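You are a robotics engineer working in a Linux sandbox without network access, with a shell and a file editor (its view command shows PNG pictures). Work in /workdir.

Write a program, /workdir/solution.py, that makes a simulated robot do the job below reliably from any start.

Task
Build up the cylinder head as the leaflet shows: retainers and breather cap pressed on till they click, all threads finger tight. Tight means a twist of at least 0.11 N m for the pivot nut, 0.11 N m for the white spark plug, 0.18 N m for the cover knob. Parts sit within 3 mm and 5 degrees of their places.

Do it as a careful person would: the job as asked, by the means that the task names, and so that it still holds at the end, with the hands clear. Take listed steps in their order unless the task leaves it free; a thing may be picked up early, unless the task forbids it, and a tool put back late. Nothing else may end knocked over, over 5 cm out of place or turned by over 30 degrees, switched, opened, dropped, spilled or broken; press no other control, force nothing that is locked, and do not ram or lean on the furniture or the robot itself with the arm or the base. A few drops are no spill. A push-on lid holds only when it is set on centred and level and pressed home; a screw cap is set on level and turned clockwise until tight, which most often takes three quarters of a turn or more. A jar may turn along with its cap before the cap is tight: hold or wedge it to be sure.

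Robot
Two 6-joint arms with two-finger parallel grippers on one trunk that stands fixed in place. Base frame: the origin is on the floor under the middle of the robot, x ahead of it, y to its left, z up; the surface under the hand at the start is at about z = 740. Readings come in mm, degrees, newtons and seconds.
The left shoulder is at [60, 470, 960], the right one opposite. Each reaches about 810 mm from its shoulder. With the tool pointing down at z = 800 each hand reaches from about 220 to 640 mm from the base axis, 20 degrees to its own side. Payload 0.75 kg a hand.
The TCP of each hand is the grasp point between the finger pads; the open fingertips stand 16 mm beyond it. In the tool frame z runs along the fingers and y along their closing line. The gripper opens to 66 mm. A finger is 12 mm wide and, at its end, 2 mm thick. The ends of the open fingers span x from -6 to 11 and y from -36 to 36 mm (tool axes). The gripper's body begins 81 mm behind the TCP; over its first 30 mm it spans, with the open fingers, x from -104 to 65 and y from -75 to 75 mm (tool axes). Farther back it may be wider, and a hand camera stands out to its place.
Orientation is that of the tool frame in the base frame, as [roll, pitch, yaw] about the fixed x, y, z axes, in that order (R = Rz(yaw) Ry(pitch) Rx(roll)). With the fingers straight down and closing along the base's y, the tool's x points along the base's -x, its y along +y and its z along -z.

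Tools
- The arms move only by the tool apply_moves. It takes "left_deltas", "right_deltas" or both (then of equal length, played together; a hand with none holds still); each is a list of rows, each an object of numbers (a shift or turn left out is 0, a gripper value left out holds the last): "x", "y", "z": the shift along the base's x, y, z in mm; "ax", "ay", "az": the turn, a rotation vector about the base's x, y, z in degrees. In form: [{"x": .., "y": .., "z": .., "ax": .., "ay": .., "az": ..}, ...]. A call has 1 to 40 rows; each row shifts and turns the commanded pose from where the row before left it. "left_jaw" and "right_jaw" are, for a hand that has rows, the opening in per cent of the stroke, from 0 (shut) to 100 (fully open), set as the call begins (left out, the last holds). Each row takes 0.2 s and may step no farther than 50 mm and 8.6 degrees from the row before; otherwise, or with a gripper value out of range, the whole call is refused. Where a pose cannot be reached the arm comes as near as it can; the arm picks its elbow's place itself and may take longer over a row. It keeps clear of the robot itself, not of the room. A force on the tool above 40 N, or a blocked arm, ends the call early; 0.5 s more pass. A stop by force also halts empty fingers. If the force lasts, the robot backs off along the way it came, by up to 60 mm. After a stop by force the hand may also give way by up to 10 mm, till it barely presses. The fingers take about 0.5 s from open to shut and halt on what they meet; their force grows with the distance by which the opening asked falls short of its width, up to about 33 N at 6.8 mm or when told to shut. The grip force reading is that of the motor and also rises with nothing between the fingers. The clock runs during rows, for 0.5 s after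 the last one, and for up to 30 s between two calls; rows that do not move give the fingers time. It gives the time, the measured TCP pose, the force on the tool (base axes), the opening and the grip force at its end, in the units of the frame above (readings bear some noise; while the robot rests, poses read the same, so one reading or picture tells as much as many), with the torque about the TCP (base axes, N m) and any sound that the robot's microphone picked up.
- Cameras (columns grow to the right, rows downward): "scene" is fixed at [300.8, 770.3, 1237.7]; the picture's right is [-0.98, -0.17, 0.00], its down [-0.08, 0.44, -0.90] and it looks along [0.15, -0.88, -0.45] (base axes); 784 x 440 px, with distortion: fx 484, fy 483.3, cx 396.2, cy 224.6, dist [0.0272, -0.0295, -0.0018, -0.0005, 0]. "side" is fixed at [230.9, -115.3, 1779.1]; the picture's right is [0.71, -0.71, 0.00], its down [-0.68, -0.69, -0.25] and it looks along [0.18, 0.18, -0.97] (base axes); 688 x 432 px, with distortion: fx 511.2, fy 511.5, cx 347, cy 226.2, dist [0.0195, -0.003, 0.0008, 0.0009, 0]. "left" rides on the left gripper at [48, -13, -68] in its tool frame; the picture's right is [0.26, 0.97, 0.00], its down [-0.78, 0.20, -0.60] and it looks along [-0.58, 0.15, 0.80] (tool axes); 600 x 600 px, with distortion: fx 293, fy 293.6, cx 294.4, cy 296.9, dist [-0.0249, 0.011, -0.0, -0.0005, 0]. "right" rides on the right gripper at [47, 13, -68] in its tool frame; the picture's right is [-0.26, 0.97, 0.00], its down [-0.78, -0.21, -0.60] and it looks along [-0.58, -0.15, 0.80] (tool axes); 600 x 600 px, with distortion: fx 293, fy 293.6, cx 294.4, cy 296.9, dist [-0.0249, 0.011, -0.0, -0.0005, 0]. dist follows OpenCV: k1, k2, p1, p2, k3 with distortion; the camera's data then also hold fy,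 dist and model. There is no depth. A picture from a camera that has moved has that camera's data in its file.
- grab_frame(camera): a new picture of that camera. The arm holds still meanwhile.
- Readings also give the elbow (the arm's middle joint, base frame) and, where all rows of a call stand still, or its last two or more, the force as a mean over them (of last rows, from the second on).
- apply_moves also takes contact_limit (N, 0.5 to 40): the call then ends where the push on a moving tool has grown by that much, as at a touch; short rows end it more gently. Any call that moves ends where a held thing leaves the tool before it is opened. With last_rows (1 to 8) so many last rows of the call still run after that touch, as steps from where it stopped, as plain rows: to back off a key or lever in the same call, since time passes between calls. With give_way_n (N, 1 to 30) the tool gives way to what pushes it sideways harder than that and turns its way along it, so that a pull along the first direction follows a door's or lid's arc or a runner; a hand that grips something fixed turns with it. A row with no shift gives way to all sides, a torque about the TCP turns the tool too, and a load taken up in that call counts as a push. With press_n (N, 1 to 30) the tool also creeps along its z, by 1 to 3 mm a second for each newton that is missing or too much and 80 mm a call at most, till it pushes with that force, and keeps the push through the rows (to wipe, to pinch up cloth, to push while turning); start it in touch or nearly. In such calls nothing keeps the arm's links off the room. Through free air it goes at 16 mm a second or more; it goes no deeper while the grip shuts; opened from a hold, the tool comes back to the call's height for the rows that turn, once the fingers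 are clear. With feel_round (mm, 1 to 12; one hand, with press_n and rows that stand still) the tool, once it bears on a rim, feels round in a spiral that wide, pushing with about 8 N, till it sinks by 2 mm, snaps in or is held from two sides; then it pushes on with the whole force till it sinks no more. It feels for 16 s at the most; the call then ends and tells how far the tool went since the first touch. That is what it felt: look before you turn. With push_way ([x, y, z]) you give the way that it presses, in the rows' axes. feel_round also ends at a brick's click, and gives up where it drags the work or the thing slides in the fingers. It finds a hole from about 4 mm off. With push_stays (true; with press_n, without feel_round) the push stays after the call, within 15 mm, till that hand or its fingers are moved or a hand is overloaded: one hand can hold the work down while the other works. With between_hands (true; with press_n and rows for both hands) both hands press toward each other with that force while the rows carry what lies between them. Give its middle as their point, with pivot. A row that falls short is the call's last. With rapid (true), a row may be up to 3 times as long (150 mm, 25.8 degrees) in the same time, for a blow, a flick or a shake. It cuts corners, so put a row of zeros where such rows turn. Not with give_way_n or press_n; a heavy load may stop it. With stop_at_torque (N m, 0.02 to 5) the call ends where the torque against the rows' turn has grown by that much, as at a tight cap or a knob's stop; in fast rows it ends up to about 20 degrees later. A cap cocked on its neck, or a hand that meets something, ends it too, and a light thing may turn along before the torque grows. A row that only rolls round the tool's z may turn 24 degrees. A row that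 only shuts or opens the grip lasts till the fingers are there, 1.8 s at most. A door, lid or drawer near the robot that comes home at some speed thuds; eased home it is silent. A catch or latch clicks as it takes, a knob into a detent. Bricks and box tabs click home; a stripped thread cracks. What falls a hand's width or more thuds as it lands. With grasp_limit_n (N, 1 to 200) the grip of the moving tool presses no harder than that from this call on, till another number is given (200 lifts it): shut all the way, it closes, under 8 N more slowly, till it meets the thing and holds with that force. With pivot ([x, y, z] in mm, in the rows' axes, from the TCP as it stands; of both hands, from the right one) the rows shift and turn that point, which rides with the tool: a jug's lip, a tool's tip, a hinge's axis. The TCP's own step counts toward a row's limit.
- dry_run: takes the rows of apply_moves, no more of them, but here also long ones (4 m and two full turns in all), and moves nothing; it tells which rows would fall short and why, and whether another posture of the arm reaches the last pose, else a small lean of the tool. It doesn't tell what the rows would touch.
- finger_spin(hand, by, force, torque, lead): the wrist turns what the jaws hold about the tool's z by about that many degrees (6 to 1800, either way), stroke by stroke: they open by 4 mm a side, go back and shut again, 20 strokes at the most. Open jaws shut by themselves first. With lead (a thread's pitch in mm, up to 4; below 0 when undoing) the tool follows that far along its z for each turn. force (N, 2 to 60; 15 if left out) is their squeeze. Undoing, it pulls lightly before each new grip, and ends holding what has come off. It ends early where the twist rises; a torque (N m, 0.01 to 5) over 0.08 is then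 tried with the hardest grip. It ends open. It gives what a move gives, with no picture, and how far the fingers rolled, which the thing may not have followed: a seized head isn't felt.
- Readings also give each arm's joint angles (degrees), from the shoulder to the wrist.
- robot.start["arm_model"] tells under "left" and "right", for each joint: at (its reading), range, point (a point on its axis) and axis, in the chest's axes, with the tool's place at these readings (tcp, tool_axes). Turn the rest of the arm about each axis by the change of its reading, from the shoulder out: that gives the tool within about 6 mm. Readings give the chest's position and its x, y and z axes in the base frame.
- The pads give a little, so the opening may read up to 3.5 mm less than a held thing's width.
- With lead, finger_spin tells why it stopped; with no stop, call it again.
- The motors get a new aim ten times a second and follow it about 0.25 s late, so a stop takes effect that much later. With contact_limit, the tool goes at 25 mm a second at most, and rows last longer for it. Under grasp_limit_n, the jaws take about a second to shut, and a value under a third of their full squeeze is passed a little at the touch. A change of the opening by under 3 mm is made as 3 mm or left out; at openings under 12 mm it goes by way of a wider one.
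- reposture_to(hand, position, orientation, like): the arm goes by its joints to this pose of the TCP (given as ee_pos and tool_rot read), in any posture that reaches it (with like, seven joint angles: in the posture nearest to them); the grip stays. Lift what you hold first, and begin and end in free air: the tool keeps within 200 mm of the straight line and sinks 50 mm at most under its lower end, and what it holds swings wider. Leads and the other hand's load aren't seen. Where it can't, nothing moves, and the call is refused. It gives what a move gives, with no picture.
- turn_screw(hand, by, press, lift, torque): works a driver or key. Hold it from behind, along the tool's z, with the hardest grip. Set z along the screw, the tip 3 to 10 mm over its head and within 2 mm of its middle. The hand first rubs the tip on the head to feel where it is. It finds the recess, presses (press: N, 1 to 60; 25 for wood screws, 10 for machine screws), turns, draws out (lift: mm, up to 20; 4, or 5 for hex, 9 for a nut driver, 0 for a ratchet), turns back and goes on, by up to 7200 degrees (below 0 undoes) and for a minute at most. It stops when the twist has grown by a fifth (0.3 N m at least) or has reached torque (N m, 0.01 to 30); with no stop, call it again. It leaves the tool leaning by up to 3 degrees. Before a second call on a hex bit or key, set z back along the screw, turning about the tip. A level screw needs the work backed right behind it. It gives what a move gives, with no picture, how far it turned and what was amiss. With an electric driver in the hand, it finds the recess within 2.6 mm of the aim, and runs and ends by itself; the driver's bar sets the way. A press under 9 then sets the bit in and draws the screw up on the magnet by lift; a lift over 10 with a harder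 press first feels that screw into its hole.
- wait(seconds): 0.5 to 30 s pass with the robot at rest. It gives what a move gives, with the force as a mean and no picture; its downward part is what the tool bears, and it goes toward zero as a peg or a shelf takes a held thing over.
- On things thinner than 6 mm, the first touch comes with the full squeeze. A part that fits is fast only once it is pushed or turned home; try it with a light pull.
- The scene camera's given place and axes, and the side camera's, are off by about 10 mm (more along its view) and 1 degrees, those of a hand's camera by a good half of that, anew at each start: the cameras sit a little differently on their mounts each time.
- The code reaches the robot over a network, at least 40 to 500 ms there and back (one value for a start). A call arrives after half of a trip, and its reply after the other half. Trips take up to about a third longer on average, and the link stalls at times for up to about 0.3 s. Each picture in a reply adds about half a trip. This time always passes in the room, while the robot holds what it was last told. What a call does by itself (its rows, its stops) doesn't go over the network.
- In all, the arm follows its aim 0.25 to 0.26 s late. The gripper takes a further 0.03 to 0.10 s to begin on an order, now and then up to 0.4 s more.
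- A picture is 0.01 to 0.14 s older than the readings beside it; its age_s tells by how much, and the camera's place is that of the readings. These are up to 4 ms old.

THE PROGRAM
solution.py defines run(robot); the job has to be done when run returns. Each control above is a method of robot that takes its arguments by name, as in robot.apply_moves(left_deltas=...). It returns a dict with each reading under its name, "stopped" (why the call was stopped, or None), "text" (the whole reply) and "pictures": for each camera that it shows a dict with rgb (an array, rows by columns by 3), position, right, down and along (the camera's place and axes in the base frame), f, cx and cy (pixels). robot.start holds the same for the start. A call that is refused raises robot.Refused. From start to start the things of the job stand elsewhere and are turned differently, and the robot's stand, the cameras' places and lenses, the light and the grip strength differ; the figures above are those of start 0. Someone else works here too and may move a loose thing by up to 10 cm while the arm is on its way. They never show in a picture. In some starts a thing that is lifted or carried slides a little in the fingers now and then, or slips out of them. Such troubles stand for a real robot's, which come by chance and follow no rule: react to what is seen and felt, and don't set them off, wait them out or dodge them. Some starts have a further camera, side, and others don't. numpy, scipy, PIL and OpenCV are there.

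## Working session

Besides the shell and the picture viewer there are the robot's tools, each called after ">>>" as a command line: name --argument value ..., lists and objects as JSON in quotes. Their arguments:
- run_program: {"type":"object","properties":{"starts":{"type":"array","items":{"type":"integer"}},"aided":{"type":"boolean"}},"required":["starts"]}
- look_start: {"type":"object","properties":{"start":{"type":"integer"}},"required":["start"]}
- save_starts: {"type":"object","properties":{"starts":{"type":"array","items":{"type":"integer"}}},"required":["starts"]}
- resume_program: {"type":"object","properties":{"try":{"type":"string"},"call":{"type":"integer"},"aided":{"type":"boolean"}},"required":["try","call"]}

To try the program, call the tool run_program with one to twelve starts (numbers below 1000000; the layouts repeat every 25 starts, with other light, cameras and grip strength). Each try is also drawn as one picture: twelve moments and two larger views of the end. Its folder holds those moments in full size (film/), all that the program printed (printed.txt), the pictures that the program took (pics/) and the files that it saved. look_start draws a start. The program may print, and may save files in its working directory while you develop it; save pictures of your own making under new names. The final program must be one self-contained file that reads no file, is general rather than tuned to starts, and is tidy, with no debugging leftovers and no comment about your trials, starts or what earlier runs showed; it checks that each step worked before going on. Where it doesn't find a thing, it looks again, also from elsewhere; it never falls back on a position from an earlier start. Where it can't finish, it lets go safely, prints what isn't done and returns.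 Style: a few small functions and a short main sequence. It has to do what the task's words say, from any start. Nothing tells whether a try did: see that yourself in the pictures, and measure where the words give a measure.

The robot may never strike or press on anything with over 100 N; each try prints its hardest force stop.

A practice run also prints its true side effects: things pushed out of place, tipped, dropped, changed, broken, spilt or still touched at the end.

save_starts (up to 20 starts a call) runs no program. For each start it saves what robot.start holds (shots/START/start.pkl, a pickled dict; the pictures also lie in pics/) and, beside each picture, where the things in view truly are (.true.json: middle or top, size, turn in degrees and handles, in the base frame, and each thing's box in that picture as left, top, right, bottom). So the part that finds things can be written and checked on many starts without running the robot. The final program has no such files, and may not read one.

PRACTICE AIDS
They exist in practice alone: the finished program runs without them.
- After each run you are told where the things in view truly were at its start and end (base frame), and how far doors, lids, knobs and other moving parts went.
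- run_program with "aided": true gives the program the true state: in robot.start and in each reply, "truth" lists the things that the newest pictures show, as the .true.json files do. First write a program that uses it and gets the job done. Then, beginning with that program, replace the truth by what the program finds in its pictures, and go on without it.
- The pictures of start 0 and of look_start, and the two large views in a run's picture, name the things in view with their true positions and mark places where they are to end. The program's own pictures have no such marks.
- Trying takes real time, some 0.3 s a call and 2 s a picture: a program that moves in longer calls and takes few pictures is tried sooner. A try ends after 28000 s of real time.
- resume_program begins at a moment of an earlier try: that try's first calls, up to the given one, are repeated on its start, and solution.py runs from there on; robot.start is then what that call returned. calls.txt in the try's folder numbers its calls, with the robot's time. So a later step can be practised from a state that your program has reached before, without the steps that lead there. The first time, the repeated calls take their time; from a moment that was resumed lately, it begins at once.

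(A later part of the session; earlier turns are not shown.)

View /workdir/v/a.png

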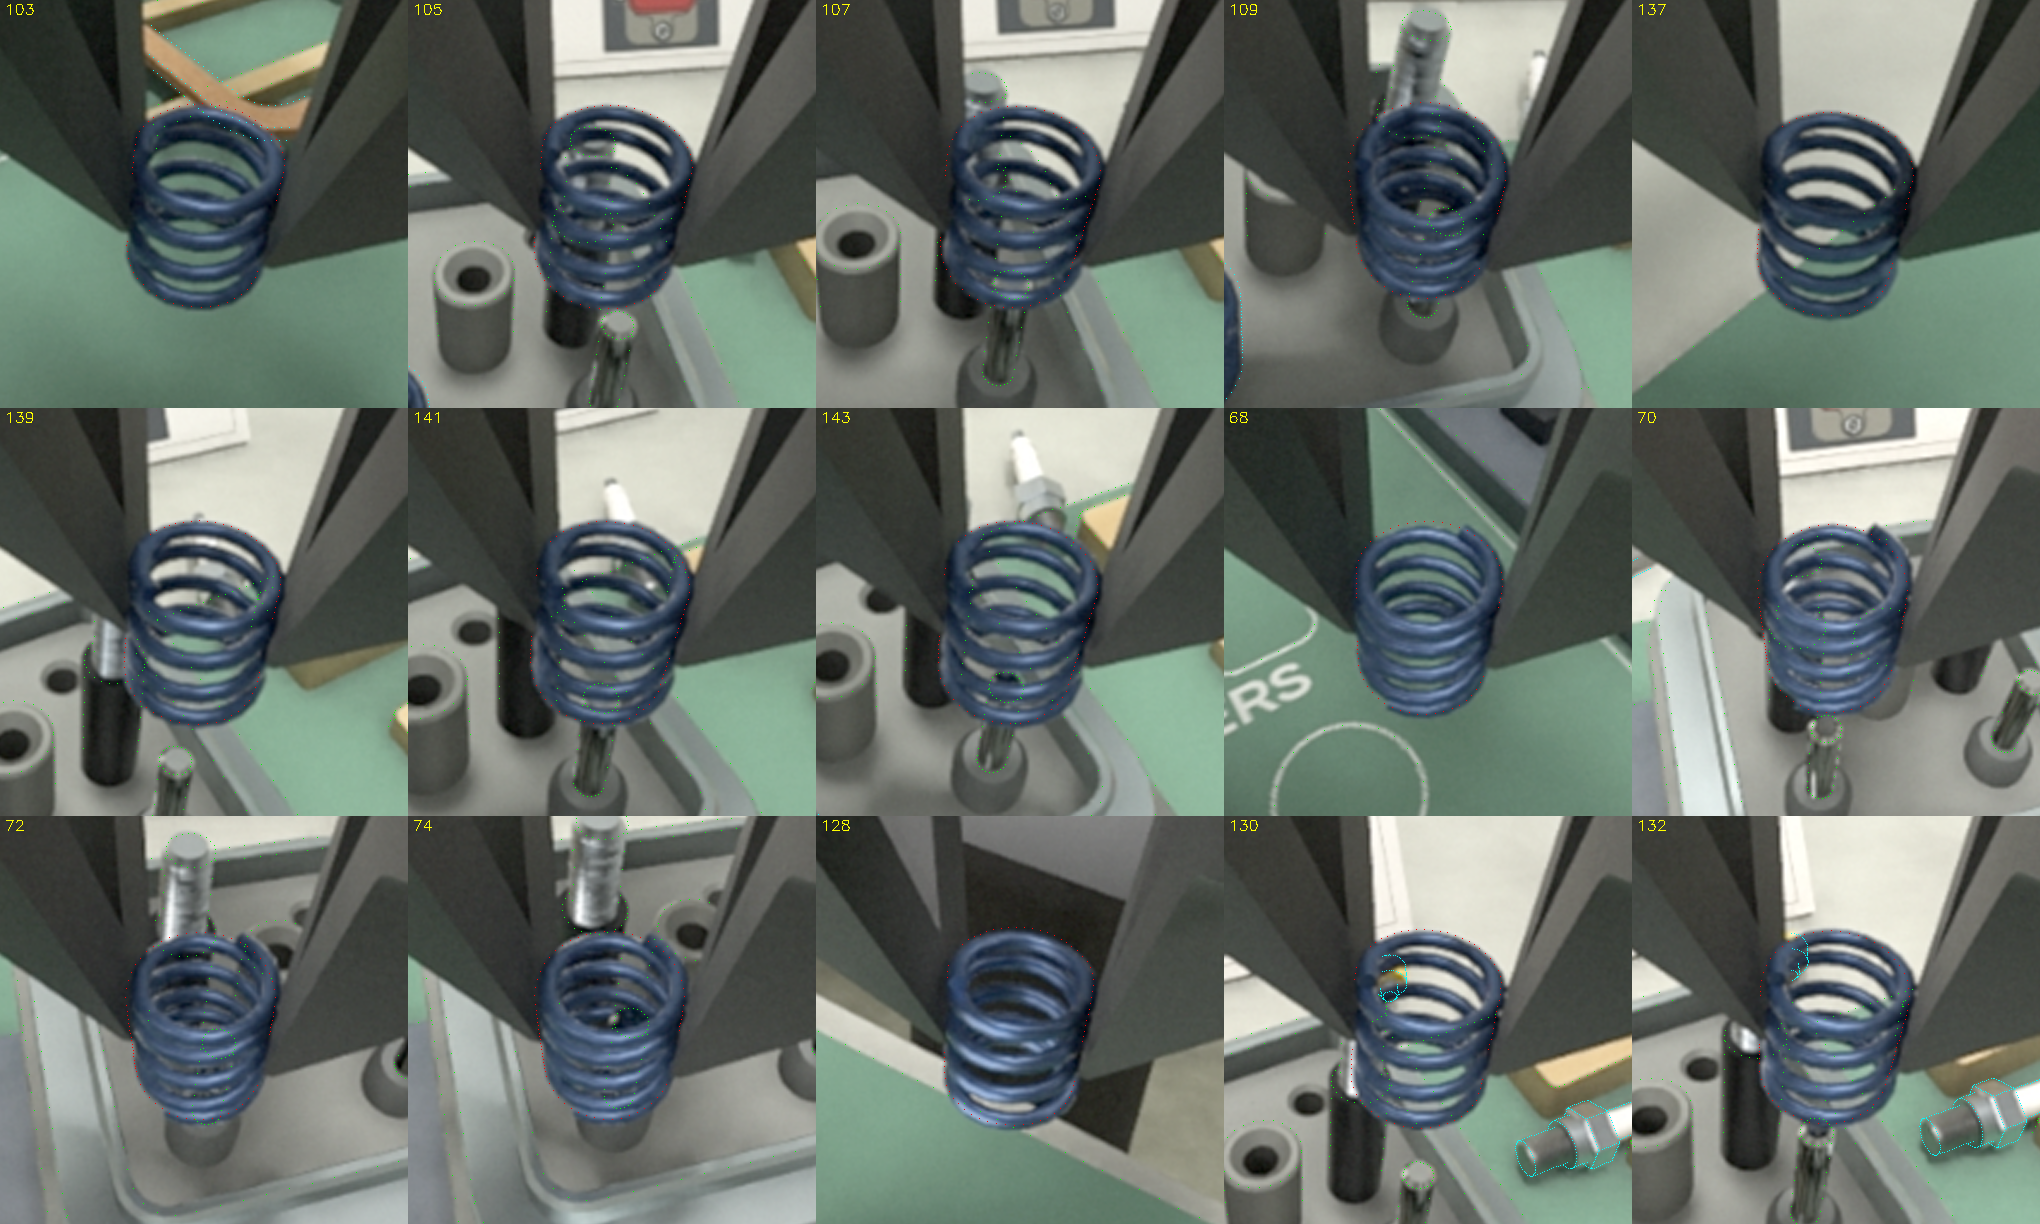

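```bash
cd /workdir && grep "room\|draw\|weak\|SETBACK" runs/028_start140/log.txt | cut -c1-170 | head -40; echo; grep "room\|draw\|weak" runs/028_start129/log.txt | cut -c1-170 | head -50
```

```text
24   room [4, 4, 5, 3, 4, 8, 3, 3, 6, 3, 2, 200, 200] left [-46.5  37.9   0. ]
41   draw [ 10.3  30.1 137.4] roll -95.2 F [25.8, -24.4, -5.1] T [0.11, -0.01, 0.02] gap 7.4   [-7.4  8.9  0. ]
42   draw [ -8.8  47.2 137.7] roll -90.2 F [21.9, -21.1, -6.1] T [0.04, -0.03, 0.05] gap 7.4   [-26.6  26.    0.4]
43   draw [-23.   60.1 137.9] roll -86.9 F [23.6, -21.2, -6.1] T [0.01, -0.08, 0.04] gap 7.4   [-40.7  39.    0.6]
47   drawn [-41.1  37.2  -0.3] 2.71
66   room [4] left [ 29.6 -63.4  -0. ]
80   drawn [ 0.3  0.8 -0.1] 0.04
80 !! SETBACK spring the board does not come along F [-10.1, 17.0, -2.2] T [-0.07, -0.09, 0.05] gap 22.3   
81   room [4] left [-34.6  49.    0. ]
96   draw [ 12.   28.7 140.2] roll -82.8 F [21.1, -28.3, 0.4] T [0.44, 0.23, 0.09] gap 7.6   [-6.   8.6  0.4]
97   draw [ -3.4  48.9 139.9] roll -84.9 F [18.3, -26.7, 0.1] T [0.27, 0.2, 0.1] gap 7.4   [-21.4  28.8   0.2]
98   draw [-17.   67.4 140.3] roll -87.1 F [13.1, -18.6, -0.3] T [-0.05, -0.32, -0.04] gap 7.4   [-35.1  47.3   0.5]
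102   drawn [-33.5  48.4  -0. ] 0.48
121   room [4] left [  45.5 -100.1   -0. ]
139   drawn [ 0.7 -0.2 -0. ] 0.12
139 !! SETBACK spring the board does not come along F [-1.1, 1.8, -4.7] T [-0.11, -0.02, 0.0] gap 22.3   
141   room [4] left [  45.8 -100.    -0. ]
152   drawn [ 0.4  0.3 -0. ] 0.06
152 !! SETBACK spring the board does not come along F [-0.3, 0.6, -4.1] T [-0.06, -0.12, 0.05] gap 22.3   
154   room [4] left [  45.4 -100.2   -0. ]
169   drawn [ 0.5 -0.2  0. ] 0.09
169 !! SETBACK spring the board does not come along F [0.1, 0.7, -4.3] T [-0.08, -0.09, -0.06] gap 22.3   
171   room [7] left [  45.4 -100.2   -0. ]
183   drawn [ 0.1 -0.1  0. ] 0.04
183 !! SETBACK spring the board does not come along F [-9.3, 9.2, -3.1] T [-0.03, -0.12, -0.06] gap 22.3   
185   room [5] left [ 62.  -90.9  -0. ]
200   drawn [ 1.   0.2 -0. ] 0.13
200 !! SETBACK spring the board does not come along F [-10.3, 13.1, -4.1] T [-0.01, -0.1, -0.07] gap 21.4   
202   room [5] left [ 39.3 -57.9  -0. ]
219   drawn [-0.2  0.6  0. ] 0.29
219 !! SETBACK spring the board does not come along F [-10.3, 14.1, -4.6] T [-0.02, -0.1, -0.07] gap 22.3   
221   room [5] left [  44.6 -100.5   -0. ]
236   drawn [ 0.5 -0.3  0. ] 0.08
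236 !! SETBACK spring the board does not come along F [-11.9, 14.7, -3.8] T [-0.04, -0.14, -0.01] gap 22.5   
238   room [5] left [ 39.3 -57.9  -0. ]
249   draw [ 25.8  11.1 137.5] roll 87.6 F [-23.7, 29.2, 4.2] T [-0.28, -0.36, 0.18] gap 7.7   [ 7.7 -8.7 -0.1]
250   draw [ 46.6 -17.  137.4] roll 89.8 F [-15.9, 24.1, 1.6] T [-0.18, -0.05, 0.14] gap 7.4   [ 28.5 -36.8  -0.2]
251   draw [ 57.  -33.6 136.8] roll 90.7 F [-11.8, 15.9, 6.6] T [0.29, 0.19, 0.06] gap 7.9   [ 38.9 -53.4  -0.9]
255   drawn [ 31.6 -42.    0. ] -1.35
274   room [10] left [ 41.1 -56.7  -0. ]

24   room [5, 4, 10, 200, 14, 19, 3, 4, 47, 4, 3, 5, 16] None [0. 0. 0.]
113   room [200] None [0. 0. 0.]
122   room [200] None [0. 0. 0.]
131   room [200] None [0. 0. 0.]
159   room [200] right [-23. -16.   0.]
168   draw [ 14.8 -21.7 138.2] roll 83.2 F [28.2, 17.9, -2.7] T [-0.27, 0.31, -0.16] gap 7.6   [-2.8 -2.1  0.3]
169   draw [ -3.6 -33.5 138.3] roll 83.2 F [23.5, 16.0, -3.7] T [0.04, -0.01, -0.05] gap 7.2   [-21.1 -14.    0.4]
173   drawn [-20.  -14.4   0. ] -1.34
192   room [200] None [0. 0. 0.]
201   room [200] None [0. 0. 0.]
210   room [200] None [0. 0. 0.]
238   room [200] None [0. 0. 0.]
266   room [200] None [0. 0. 0.]
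273   weak look right 0.5
275   weak look right 0.5
275   room [200] None [0. 0. 0.]
279   weak look right 0.5
281   weak look right 0.5
283   weak look right 0.5
311   room [200] None [0. 0. 0.]
342   weak look right 0.5
347   weak look right 0.5
351   weak look right 0.5
390   room [200] None [0. 0. 0.]
```

```bash
cd /workdir && wc -l src/*.py && cat dev/config.py
```

```text
   290 src/arm.py
   438 src/find.py
   188 src/geom.py
   571 src/job.py
   115 src/kin.py
   147 src/parts.py
   310 src/plan.py
   152 src/sight.py
    95 src/world.py
  2306 total
LIMIT=115
```

```bash
cd /workdir && cat src/job.py
```

```text
from plan import *

# ---------------------------------------------------------------- the job

SURVEY = [(x, side * y, 0) for side in (1, -1) for x, y in ((-100, 90), (-100, 290), (110, 290), (125, 110))] + [(135, 0, 0)]
PECKS = np.vstack([np.zeros((3, 3)), ring(1.1, 0, sides=4)])
FINGER_EDGE = np.array([8.4, 0, 15])
GRIP_PLAY = np.array([1, 0.3, 1, 0.8, 2.5, 1.5])      # mm and degrees; y is along the closing line, z is up
GRIP_SLIP = np.array([2, 0.6, 5, 4, 12, 7])
ROCKER_PLAY = (0.4, 0.4, 0.4, 0.7, 0.7, 3)
EMPTY = 2.5     # mm between the fingers
TIGHT = 0.2     # N m
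PATIENCE = 14   # setbacks with one part


class Team:
    """Both arms, of which one works while the other watches or is parked, and what they know of the scene."""

    def __init__(self, robot):
        self.arms = [Arm(robot, side) for side in ("left", "right")]
        self.robot, self.active, self.scene = robot, self.arms[0], None
        self.chance = np.random.default_rng(0)

    def set_out(self):
        pictures = self.robot.start["pictures"]
        for attempt in range(3):
            work = find_board([Picture(data) for data in pictures.values()])
            if work is not None:
                deck = prism(plate((500, 1500), 0, -250, (-110, 0)), -120) + self.active.shoulder * (1, 0, 1)
                self.scene = Scene(apply(inv(work), deck))
                for arm, mate in (self.arms, self.arms[::-1]):
                    arm.set_out(work, self.scene, mate)
                for arm in self.arms:
                    arm.look(fit_fingers=True)
                return
            for arm in self.arms:
                arm.call("apply_moves", **{arm.side + "_deltas": [{"y": 30 * np.sign(arm.shoulder[1]), "z": 20}] * 2})
            pictures = {name: self.robot.grab_frame(camera=name)["pictures"][name] for name in pictures}
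        raise Setback("the board is not to be seen")

    def use(self, arm):
        if not arm.mate.parked:
            arm.mate.park()
        arm.wake()
        self.active = arm
        return arm

    def stand_clear(self):
        for arm in (self.active, self.active.mate):
            with suppress(Setback):
                if not arm.parked:
                    arm.park()

    def vary(self, amount):
        """Give the arms other preferences, so that a new attempt goes another way."""
        for arm in self.arms:
            arm.whim = amount * self.chance.normal(size=6) / 60

    def view(self, points, distance=270, sides=[None]):
        """Pictures of each point from each side."""
        found = [vantage(self.arms, self.scene, np.array(point, float), distance, side) for point in points for side in sides]
        pictures = []
        for arm, tool in sorted(found, key=lambda station: station[0] is not self.active):
            with suppress(Setback):
                if arm:
                    self.use(arm).travel(arm.joints(tool), jaw=STROKE)
                    pictures.append(arm.look(fit_fingers=True))
        return [picture for picture in pictures if picture.share >= 0.5]

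    def circle(self, point, distance):
        """Three slanting views of a point."""
        return self.view([point], distance, ring(0.8, 1, sides=3) @ turn(self.chance.uniform(0, 120) * Z))


def survey(team):
    pictures = team.view(SURVEY)
    team.scene.place_leaflet(pictures)
    team.scene.locate([part for part in team.scene.parts if not part.perched and not part.sure], pictures)
    note("survey", team)  # dev


def search(team, part):
    """Look at its seat or holder if it was lost there, round where it was last seen, and then everywhere."""
    middle = part.last_seen
    for perch in [part.seat(), part.holder] * (middle is not None):
        if perch is not None and norm((middle - perch[:3, 3])[:2]) < 25 and (pictures := team.circle(apply(perch, part.kind.middle), 170)):
            inspect(team.scene, part, perch, pictures)
    if middle is not None and part.pose is None:
        part.last_seen = middle
        team.scene.relocate(part, team.circle(np.r_[middle[:2], floor_height(middle)], 190), 150)
        part.sure = part.pose is not None and norm((part.middle() - middle)[:2]) < 60
        note("search", team, part)  # dev
    if part.pose is None:
        part.last_seen = None
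        survey(team)
    if part.pose is None:
        raise Setback("the " + part.kind.name + " is not to be seen")


def close_in(team, part):
    """Bring a hand over the part, see it from close by, and settle how to take it."""
    scene = team.scene
    for _ in range(4):
        plan = choose(team.arms, scene, part)
        note("plan", part, plan)  # dev
        arm, tool = plan.arm, plan.start @ plan.grasp.tool
        hover = lifted(tool, HOVER, away(tool))
        wide = cramp(scene.relief(), hover[None], STROKE)[0] < 2.5
        team.use(arm).travel(arm.joints(hover), jaw=STROKE if wide else plan.grasp.gap)
        if not scene.confirm(part, arm.look(part)):
            raise Setback("the " + part.kind.name + " does not lie as was thought")
        note("confirm", part)  # dev
        start = part.kind.nearest(part.pose, plan.start)
        now = start @ plan.grasp.tool
        way = inv(tool) @ now
        if norm(way[:3, 3]) < 12 and norm(turn_vector(way)) < 15 and cheapest(arm, scene.relief(), now[None], plan.grasp.gap)[0] < plan.cost + 8:
            return plan._replace(start=start)
    raise Setback("it is unclear how the " + part.kind.name + " lies")


def gauge(arm, afresh=False):
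    """Look at how the held part sits in the fingers; gives the share of its edges that were found."""
    if arm.gap < EMPTY:
        raise Setback("the " + arm.held.kind.name + " has left the fingers")
    pictures, up, across = arm.looks(arm.held), away(arm.tool), arm.tool[:3, 1]
    axes, afresh = pose(apply(arm.tool, PAD), np.c_[np.cross(across, up), across, up]), afresh or len(pictures) > 1
    frame, share, slid = track(arm.held.kind, arm.tool @ arm.grasp, pictures, GRIP_PLAY * (1 if afresh else 0.4), GRIP_SLIP, arm.share, axes)
    arm.hold = inv(arm.tool) @ frame
    if afresh or slid:
        arm.grasp, arm.share = arm.hold, share
    note("gauge", arm, share, slid, len(pictures))  # dev
    return share


def descend(arm, part, grasp):
    """Steer the open fingers down round the part, and up again where they land on it; gives the pose that they aim at."""
    tool, height = part.pose @ grasp.tool, 18
    arm.move(arm.line(lifted(tool, height, away(tool))), jaw=grasp.gap)
    for patience in np.linspace(0.8, 2.2, 8):
        part.pose, share = refit(part.kind, part.pose, [arm.look(part)], (1.5, 1.5, 0.1, 1, 1, 3))
        tool = part.pose @ grasp.tool
        miss = apply(lifted(tool, height, away(tool)) - arm.tool, PAD)
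        note("near", part, share, miss)  # dev
        if share < 0.3:
            raise Setback("the " + part.kind.name + " is not under the hand")
        if not height and max(norm(miss[:2]) / 1.6, abs(miss[2]) / 1.3) < patience:
            return tool
        astray = norm(miss[:2]) > max(patience, 1) * (grasp.gap - grasp.width) / 4
        height = astray * (height or 10 * (miss[2] < -3))
        arm.move([arm.steer(lifted(tool, height, away(tool)))])
    raise Setback("the fingers do not get round the " + part.kind.name)


def take(part, plan):
    arm, grasp, part.pose = plan.arm, plan.grasp, plan.start
    tool = descend(arm, part, grasp)
    arm.grip(0)
    if not max(grasp.width - 4.5, EMPTY) < arm.gap < span(part.kind, grasp.hold[None], 2)[0] - 1:
        part.sure = False
        raise Setback("the fingers did not close on the " + part.kind.name)
    arm.grasp = arm.hold = pose((inv(arm.tool) @ tool)[:3, 3] * (1, 0, 1)) @ inv(grasp.hold)
    arm.held, arm.share, arm.ends, arm.tries, arm.clicks = part, 0.75, plan.ends, 1, 0
    clearance, part.perched, part.sure = max(40, part.kind.clear * part.perched), False, False
    arm.rise(clearance)
    if gauge(arm, afresh=True) < 0.35:
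        raise Setback("the " + part.kind.name + " does not show in the fingers")
    arm.tries = 0


def best_end(arm, ends):
    """Where to let the part go, as it now sits in the fingers."""
    _, k = giving(arm, arm.scene.relief(arm.held), ends, inv(arm.hold), arm.gap)
    if k is None:
        raise Setback("the " + arm.held.kind.name + " can't be put there as it is held")
    return ends.poses[k]


def align(arm, target, within):
    """Steer the held part to a pose, or to a little over it, under the cameras' eyes; but not down against what stops it."""
    for n, patience in enumerate(np.linspace(1, 1.5, 6)):
        above = (arm.load - target)[2, 3]
        aim = lifted(target, above * (-2 < above < (4.5 if n < 2 else 99)))
        shift, spin = (aim - arm.load)[:3, 3], turn_vector(aim @ inv(arm.load))
        if max(norm(shift) / within, norm(spin / (1.6, 1.6, 2.0))) < patience:
            return
        arm.reach(aim @ inv(arm.hold), arm.hold[:3, 3], 3)
        gauge(arm)


def lower(arm, rest, height, force=0, inside=False):
    """Go down till the held part is that high over its rest, steering its tip, or the fingers once that is inside; gives the height reached."""
    kind = arm.held.kind
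    shift = np.r_[(rest - arm.load)[:2, 3], kind.lowest(rest) + height - kind.lowest(arm.load)]
    tool, spot = (lifted(rest, height) @ inv(arm.hold), PAD) if inside else (pose(shift) @ arm.tool, arm.hold[:3, 3])
    arm.reach(tool, spot, 2, pace=0.3, push=arm.lean_on(-force * Z, spot), learn=0)
    gauge(arm)
    note("lower", height, force, kind.lowest(arm.load) - kind.lowest(rest))  # dev
    return kind.lowest(arm.load) - kind.lowest(rest)


def let_go(arm, opening):
    arm.relax()
    arm.held.pose = arm.load
    arm.grip(max(arm.gap + opening, 13))
    arm.held = None
    arm.rise(45)


def set_aside(arm, ends):
    part, end = arm.held, best_end(arm, ends)
    arm.travel(arm.joints(lifted(end, 45) @ inv(arm.hold)))
    gauge(arm)
    align(arm, lifted(end, 8), 4)
    lower(arm, end, -1)
    let_go(arm, 14)
    part.pose = settled(part.kind, part.pose)
    note("aside", part)  # dev


def bites(arm):
    """Give the held nut a short turn under a light push; tells whether it then stands a pull."""
    arm.relax()
    push, path = arm.lean_on(-4 * Z, PAD), arm.through([about(arm.load[:3, 3], -degrees * Z) @ arm.tool for degrees in (15, 30, 45)])
    arm.move(path + push, learn=0)
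    arm.relax()
    before = arm.tool
    arm.move([arm.q], pace=0.5, push=arm.lean_on(7 * Z, PAD), learn=0)
    note("bites", arm, apply(arm.tool - before, PAD))  # dev
    return apply(arm.tool - before, PAD)[2] < 2.5


def enters(arm, rest, enough):
    """Lower the held part in stages, pushing a little where it sticks; tells whether it has entered and come that near to its rest."""
    kind, force, before = arm.held.kind, 0, np.inf
    mouth = max(kind.ledge - kind.loose - 1.5, 1.2)
    height = lower(arm, rest, max(mouth - 3, -1.5))
    if kind is NUT:
        return norm((arm.load - rest)[:2, 3]) < 2 and bites(arm)
    while height > 1.2 and arm.clicks < 1 and angle(arm.load[:3, 2], rest[:3, 2]) < 15:
        stuck = height > min(before - 1.5, mouth)
        force += 2.5 * stuck
        if force > 8 or (norm((arm.load - rest)[:2, 3]) > 1.2 if height > mouth else stuck and height < 0.7 * kind.drop):
            break
        before, height = height, lower(arm, rest, height - 1 if height > mouth else max(height - 18, 0), force, height <= mouth)
    return arm.clicks > 0 or (height < min(mouth, enough) and norm((arm.load - rest)[:2, 3]) < 3 + 3 * kind.slender)


def watch(arm, rest):
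    """Have the idle arm watch the other's load go in, where it can; coils show too poorly from the side."""
    arm.mate.held.pose = arm.mate.load
    tool = None if arm.mate.held.kind.coiled else outlook(arm, rest)
    note("watch", arm, tool, rest)  # dev
    if tool is not None:
        arm.wake()
        arm.travel(arm.joints(tool), jaw=STROKE)


def insert(arm):
    """Bring the held part into its place; where it catches, lift it and try again, at last a little to one side."""
    kind, ends = arm.held.kind, arm.ends
    rest, entry = best_end(arm, ends), kind.ledge - kind.loose + 3.5
    arm.travel(arm.joints(lifted(rest, ends.lift) @ inv(arm.hold)))
    watch(arm.mate, rest)
    arm.share = 1
    gauge(arm)
    if kind.clear > kind.ledge + 5:
        align(arm, lifted(rest, kind.clear - kind.loose), 1.8)
    for n, peck in enumerate(PECKS):
        align(arm, pose(peck) @ lifted(rest, entry), 0.7)
        if enters(arm, pose(peck) @ rest, 15 if kind.drop > 4 or n > 1 else 3.5):
            return
        note("caught", arm, arm.load[:3, 3])  # dev
        arm.rise(max(entry + 2 - (arm.load - rest)[2, 3], 1))
        gauge(arm, afresh=True)
    raise Setback("the " + kind.name + " does not go in")


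def inspect(scene, part, expected, pictures):
    """See whether a part that was let go sits where it should."""
    kind = part.kind
    for picture in pictures:
        scene.screen(picture, part)
    frame, share, _ = track(kind, expected, pictures, (0.5, 0.5, 2, 1.5, 1.5, 2), (4, 4, 8, 8, 8, 10), 1)
    way = frame - kind.nearest(part.seat(), frame)
    off = norm(apply(way, min(kind.ledge, 2 * kind.middle[2]) * Z)[:2])
    square = off < 4 if kind.turns > 2 else off < 2.6 and norm(way[:2, 0]) < 0.07
    part.pose, part.perched, part.placed = frame, True, square and np.abs(apply(way, kind.hull)[:, 2]).max() < kind.drop
    note("inspect", part, share)  # dev
    if not any(scene.shows(part, picture, frame, share) for picture in pictures):
        part.lose()
    if part.placed and kind.turns > 2:
        part.pose = pose(part.seat()[:3, 3] + way[2, 3] * Z * bool(kind.click), turn(bearing(frame[:, 0]) * Z))
    part.done = part.placed and not kind.thread and not kind.click
    if part.placed and kind is COVER:
        scene.take_in(part)


def leave(team, arm):
    """Let the held part go in its place, and check on it; from several sides if it seems to sit wrong."""
    part, expected = arm.held, pose(arm.held.seat()[:3, 3], turn(bearing(arm.load[:, 0]) * Z))
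    let_go(arm, 6)
    if part.kind.click and arm.clicks > 0:
        return part.click_in()
    inspect(team.scene, part, expected, arm.looks(part))
    if part.pose is not None and not part.placed and (pictures := team.circle(part.middle(), 170)):
        inspect(team.scene, part, expected, pictures)
    if not part.placed:
        raise Setback("the " + part.kind.name + " does not sit right")


def regain(team, arm):
    """After a setback, see what has become of the held part; tells whether it is still to be carried."""
    part = arm.held
    arm.grip(0)
    part.pose = arm.load
    way = (part.pose - part.seat())[:3, 3]
    if arm.gap < EMPTY:
        arm.held = None
        part.lose()
    elif norm(way) < 3:
        leave(team, arm)
    else:
        if norm(way[:2]) < 15:
            arm.rise(max(part.kind.clear + 5 - way[2], 1))
        arm.share = 1
        gauge(arm, afresh=True)
    return arm.held is not None


def deliver(team, part):
    """Bring the held part to where it is meant to go; if that fails time and again, set it down on the board."""
    arm = team.active
    arm.tries += 1
    if arm.tries > 1 and not regain(team, arm):
        return
    team.use(arm)
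    if arm.tries > 2 + (part.kind is ROD):
        set_aside(arm, plain_ends(arm, team.scene) if arm.tries > 4 else aside_ends([arm], team.scene, part))
    elif arm.ends.final:
        insert(arm)
        leave(team, arm)
    else:
        set_aside(arm, arm.ends)


def guide(arm, tool, point, within):
    """Steer a point of the empty hand to its place under the camera's eye."""
    for patience in np.linspace(1, 1.5, 5):
        arm.look()
        miss = apply(tool - arm.tool, point)
        if max(norm(miss[:2]) / within, abs(miss[2]) / 2) < patience:
            return
        arm.move([arm.steer(tool, point, 1.5)])


def straddle(team, arm, tool, gap, within=1.6):
    """Bring the open fingers down to a pose."""
    team.use(arm).travel(arm.joints(lifted(tool, 40)), jaw=gap)
    guide(arm, lifted(tool, 16), PAD, 2)
    guide(arm, tool, PAD, within)


def press(team, part):
    """Push on the middle of the part with the fingers' edge, harder and harder till it clicks."""
    height, gap = part.kind.click
    tools = np.vstack([leaning(spun(lifted(part.pose, height)), lean, FINGER_EDGE) for lean in range(9, 50, 8)])
    arm, tool = approach(team.arms, team.scene.relief(part), tools, gap)
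    if arm is None:
        raise Setback("no hand can press the " + part.kind.name)
    team.use(arm).travel(arm.joints(lifted(tool, 40)), jaw=gap)
    guide(arm, lifted(tool, 4), FINGER_EDGE, 0.8)
    arm.move([arm.steer(tool, FINGER_EDGE)], push=arm.lean_on(-2 * Z, FINGER_EDGE), learn=0)
    touch, clicks = arm.q, arm.clicks
    for force in (12, 17, 22, 27, 33):
        arm.move([touch], pace=0.3, push=arm.lean_on(-force * Z, FINGER_EDGE), learn=0)
        note("press", arm, force)  # dev
        if arm.clicks > clicks:
            part.click_in()
            break
    arm.relax()
    arm.rise(40)
    if not part.done:
        raise Setback("the " + part.kind.name + " does not click")


def twist(arm, tools, gap, pace):
    """One stroke with the fingers shut and back with them open; tells in which of its steps the torque stopped it, if in any."""
    path, stop = arm.through(tools), None
    try:
        arm.move(path[1:], pace, pause=3, rest=0, jaw=0, learn=0, stop_at_torque=TIGHT)
    except Setback as setback:
        if "torque" not in str(setback):
            raise
        stop = np.abs(path - arm.q).sum(1).argmin()
    note("twist", arm, stop)  # dev
    if arm.gap < 8:
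        raise Setback("the fingers have slid off")
    arm.move(path[stop::-1], 2.5, pause=3, jaw=gap, learn=0.2)
    return stop


def straighten(team, rocker):
    """Square a rocker arm up by shutting the fingers on one of its ends."""
    tools = np.array([leaning(rocker.goal @ grip.frame, lean) for grip in ROCKER.grips[4:] for lean in range(-45, 46, 9)])
    arm, tool = approach(team.arms, team.scene.relief(rocker), tools, 23)
    if arm:
        straddle(team, arm, tool, 23, 0.5)
        arm.grip(0)
        arm.grip(23)
        arm.rise(40)
        rocker.pose, share = refit(ROCKER, rocker.goal, [arm.look(rocker)], ROCKER_PLAY)
        note("straight", rocker, bearing(rocker.pose[:, 0]), share)  # dev


def has_crept(rocker, nut):
    """Whether a rocker has turned along with its nut, which is about to clamp it."""
    return rocker and not nut.snug and 0.2 < (nut.pose - nut.goal)[2, 3] < 2.2 and abs(bearing(rocker.pose[:, 0]) - 0.5) > 2.8


def run_down(arm, part, tools, gap, rocker):
    """Turn the part stroke by stroke, slowly near the end; tells whether the torque has stopped two strokes running."""
    step = part.kind.thread[0] * (len(tools) - 1) / 24
    for _ in range(int(((part.pose - part.goal)[2, 3] + 3) / step) + 3):
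        left, snug = (part.pose - part.goal)[2, 3], part.snug
        stop = twist(arm, lifted(part.pose, -min(step, left)) @ tools, gap, 1 if snug or left < 1 else 2.5)
        part.snug = stop is not None
        part.pose = lifted(part.pose, -min(step * (stop / len(tools) if part.snug else 1), left))
        if snug and part.snug and stop < 6:
            with suppress(Setback):
                arm.move(arm.through(part.pose @ tools[1:4]), pause=3, jaw=0, learn=0)    # a stop springs back a little
            note("snug", arm, part)  # dev
            return True
        arm.cal.loosen(0.3)
        picture = arm.look(rocker)
        if rocker:
            frame, share = refit(ROCKER, rocker.pose, [picture], ROCKER_PLAY)
            rocker.pose = frame if share > 0.55 else rocker.pose
            note("rocker", rocker, bearing(frame[:, 0]), share)  # dev
            if share > 0.55 and has_crept(rocker, part):
                break
    return False


def tighten(team, part):
    """Turn the part down its thread till it is tight, and see that it has come down."""
    kind, scene = part.kind, team.scene
    (arm, tools), gap = stroke(team.arms, scene, part), 1.16 * kind.thread[2] + 7
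    rocker = scene.parts[scene.parts.index(part) - 2] if kind is NUT else None
    note("stroke", arm, part, tools)  # dev
    straddle(team, arm, part.pose @ tools[0], gap)
    tight = run_down(arm, part, tools, gap, rocker)
    arm.grip(gap)
    arm.rise(40)
    if has_crept(rocker, part):
        return straighten(team, rocker)
    frame, share = refit(kind, part.pose, [arm.look(part)], (0.3, 0.3, 2.5, 0.5, 0.5, 20))
    height = (frame - part.goal)[2, 3]
    part.done = tight and height < 2.5
    note("tight", arm, part, frame, share)  # dev
    if height >= 2.5:
        part.pose, part.placed, part.snug = frame, height < 0.8 * kind.loose, False
    if not part.done:
        raise Setback("the " + kind.name + " is not tight yet")


def draw_board(team, arm, shift):
    """Take hold of the head and slide the board over the table."""
    _, tool, width, tight = handle(arm, team.scene, shift)
    straddle(team, arm, tool, width + 14)
    arm.grip(0)
    start, base, push = arm.tool, arm.cal.base(), np.zeros(6)
    count = int(norm(shift) / 25) + 1
    with suppress(Setback):
        for q in arm.through([pose(shift * min(k / count, 1)) @ start for k in range(1, count + 5)]):
            arm.move([q], pace=0.25, push=push, learn=0)
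            push = (push + 0.6 * (q - arm.q)).clip(-2.5, 2.5)
            note("draw", arm, apply(arm.tool - start, PAD))  # dev
            if arm.gap < 3 or (apply(arm.tool - start, PAD) - shift) @ unit(shift) > -4:
                break
    arm.relax()
    arm.cal.follow(pose(apply(arm.tool - start, PAD) * (1, 1, 0) * (arm.gap > 3)))
    arm.cal.loosen(6)
    arm.grip(width + 14)
    arm.rise(45)
    arm.look()
    motion = base @ inv(arm.cal.base())
    note("drawn", motion[:3, 3], bearing(motion[:, 0]))  # dev
    team.scene.follow(motion)
    arm.mate.cal.follow(motion)
    if tight:
        tight.done = False
    if motion[:3, 3] @ unit(shift) < 5:
        raise Setback("the board does not come along")
    survey(team)


def make_room(team, parts):
    """Move the board where one of these parts is out of easy reach, or back where it has strayed; tells whether it did."""
    scene = team.scene
    costs = {part: hardship(team.arms, scene, part) for part in parts if part.pose is not None and not part.perched}
    if max(costs.values(), default=0) < AWKWARD and norm(scene.home[:2, 3]) < ASTRAY:
        return False
    for part, cost in costs.items():
        part.awkward |= cost > AWKWARD / 2
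    arm, shift = best_draw(team.arms, scene, [part for part in scene.parts if part.awkward and part.pose is not None and not part.perched])
    note("room", [round(cost) for cost in costs.values()], arm and arm.side, shift)  # dev
    if arm:
        draw_board(team, arm, shift)
    return arm is not None


def recover(arm):
    """Stop pressing, and let go of anything that the hand isn't carrying."""
    arm.bias = np.zeros(6)
    with suppress(Setback):
        arm.relax()
        if not arm.held and arm.reply[arm.side + "_gripper_force"] > 5:
            arm.grip(arm.gap + 8)
        arm.anchor()
    arm.cal.loosen(3)


def advance(team, part):
    """Take the next step with a part, from whatever state it is in."""
    if team.active.held:
        deliver(team, part)
    elif part.pose is None:
        search(team, part)
    elif make_room(team, [part]):
        return
    elif not part.placed:
        take(part, close_in(team, part))
    elif part.kind.click:
        press(team, part)
    else:
        tighten(team, part)


def build(team):
    """Work through the parts in their order. One that is in its place but won't go home is left so; one that isn't ends the work."""
    steps, setbacks = Counter(), Counter()
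    while True:
        part = next((part for part in team.scene.parts if not part.done and not (part.placed and setbacks[part] > PATIENCE)), None)
        spent = setbacks[part] - PATIENCE - 5 * bool(team.active.held)
        if part is None or spent > 0 or steps[part] > 4 * PATIENCE:
            return
        note("step", team, part)  # dev
        steps[part] += 1
        try:
            advance(team, part)
        except (Setback, ValueError, RuntimeError) as setback:
            print(f"{part.kind.name}: {setback}")
            note("setback", team, part, setback)  # dev
            setbacks[part] += 1
            recover(team.active)
        team.vary(setbacks[part] > 1 and not part.done)


def run(robot):
    team = Team(robot)
    try:
        team.set_out()
        survey(team)
        with suppress(Setback):
            make_room(team, team.scene.parts)
        build(team)
        team.stand_clear()
    except Setback as setback:
        print(setback)
    left = [part.kind.name for part in (team.scene.parts if team.scene else parts_list()) if not part.done]
    print("Not done: " + ", ".join(left) if left else "The head is built up.")
```

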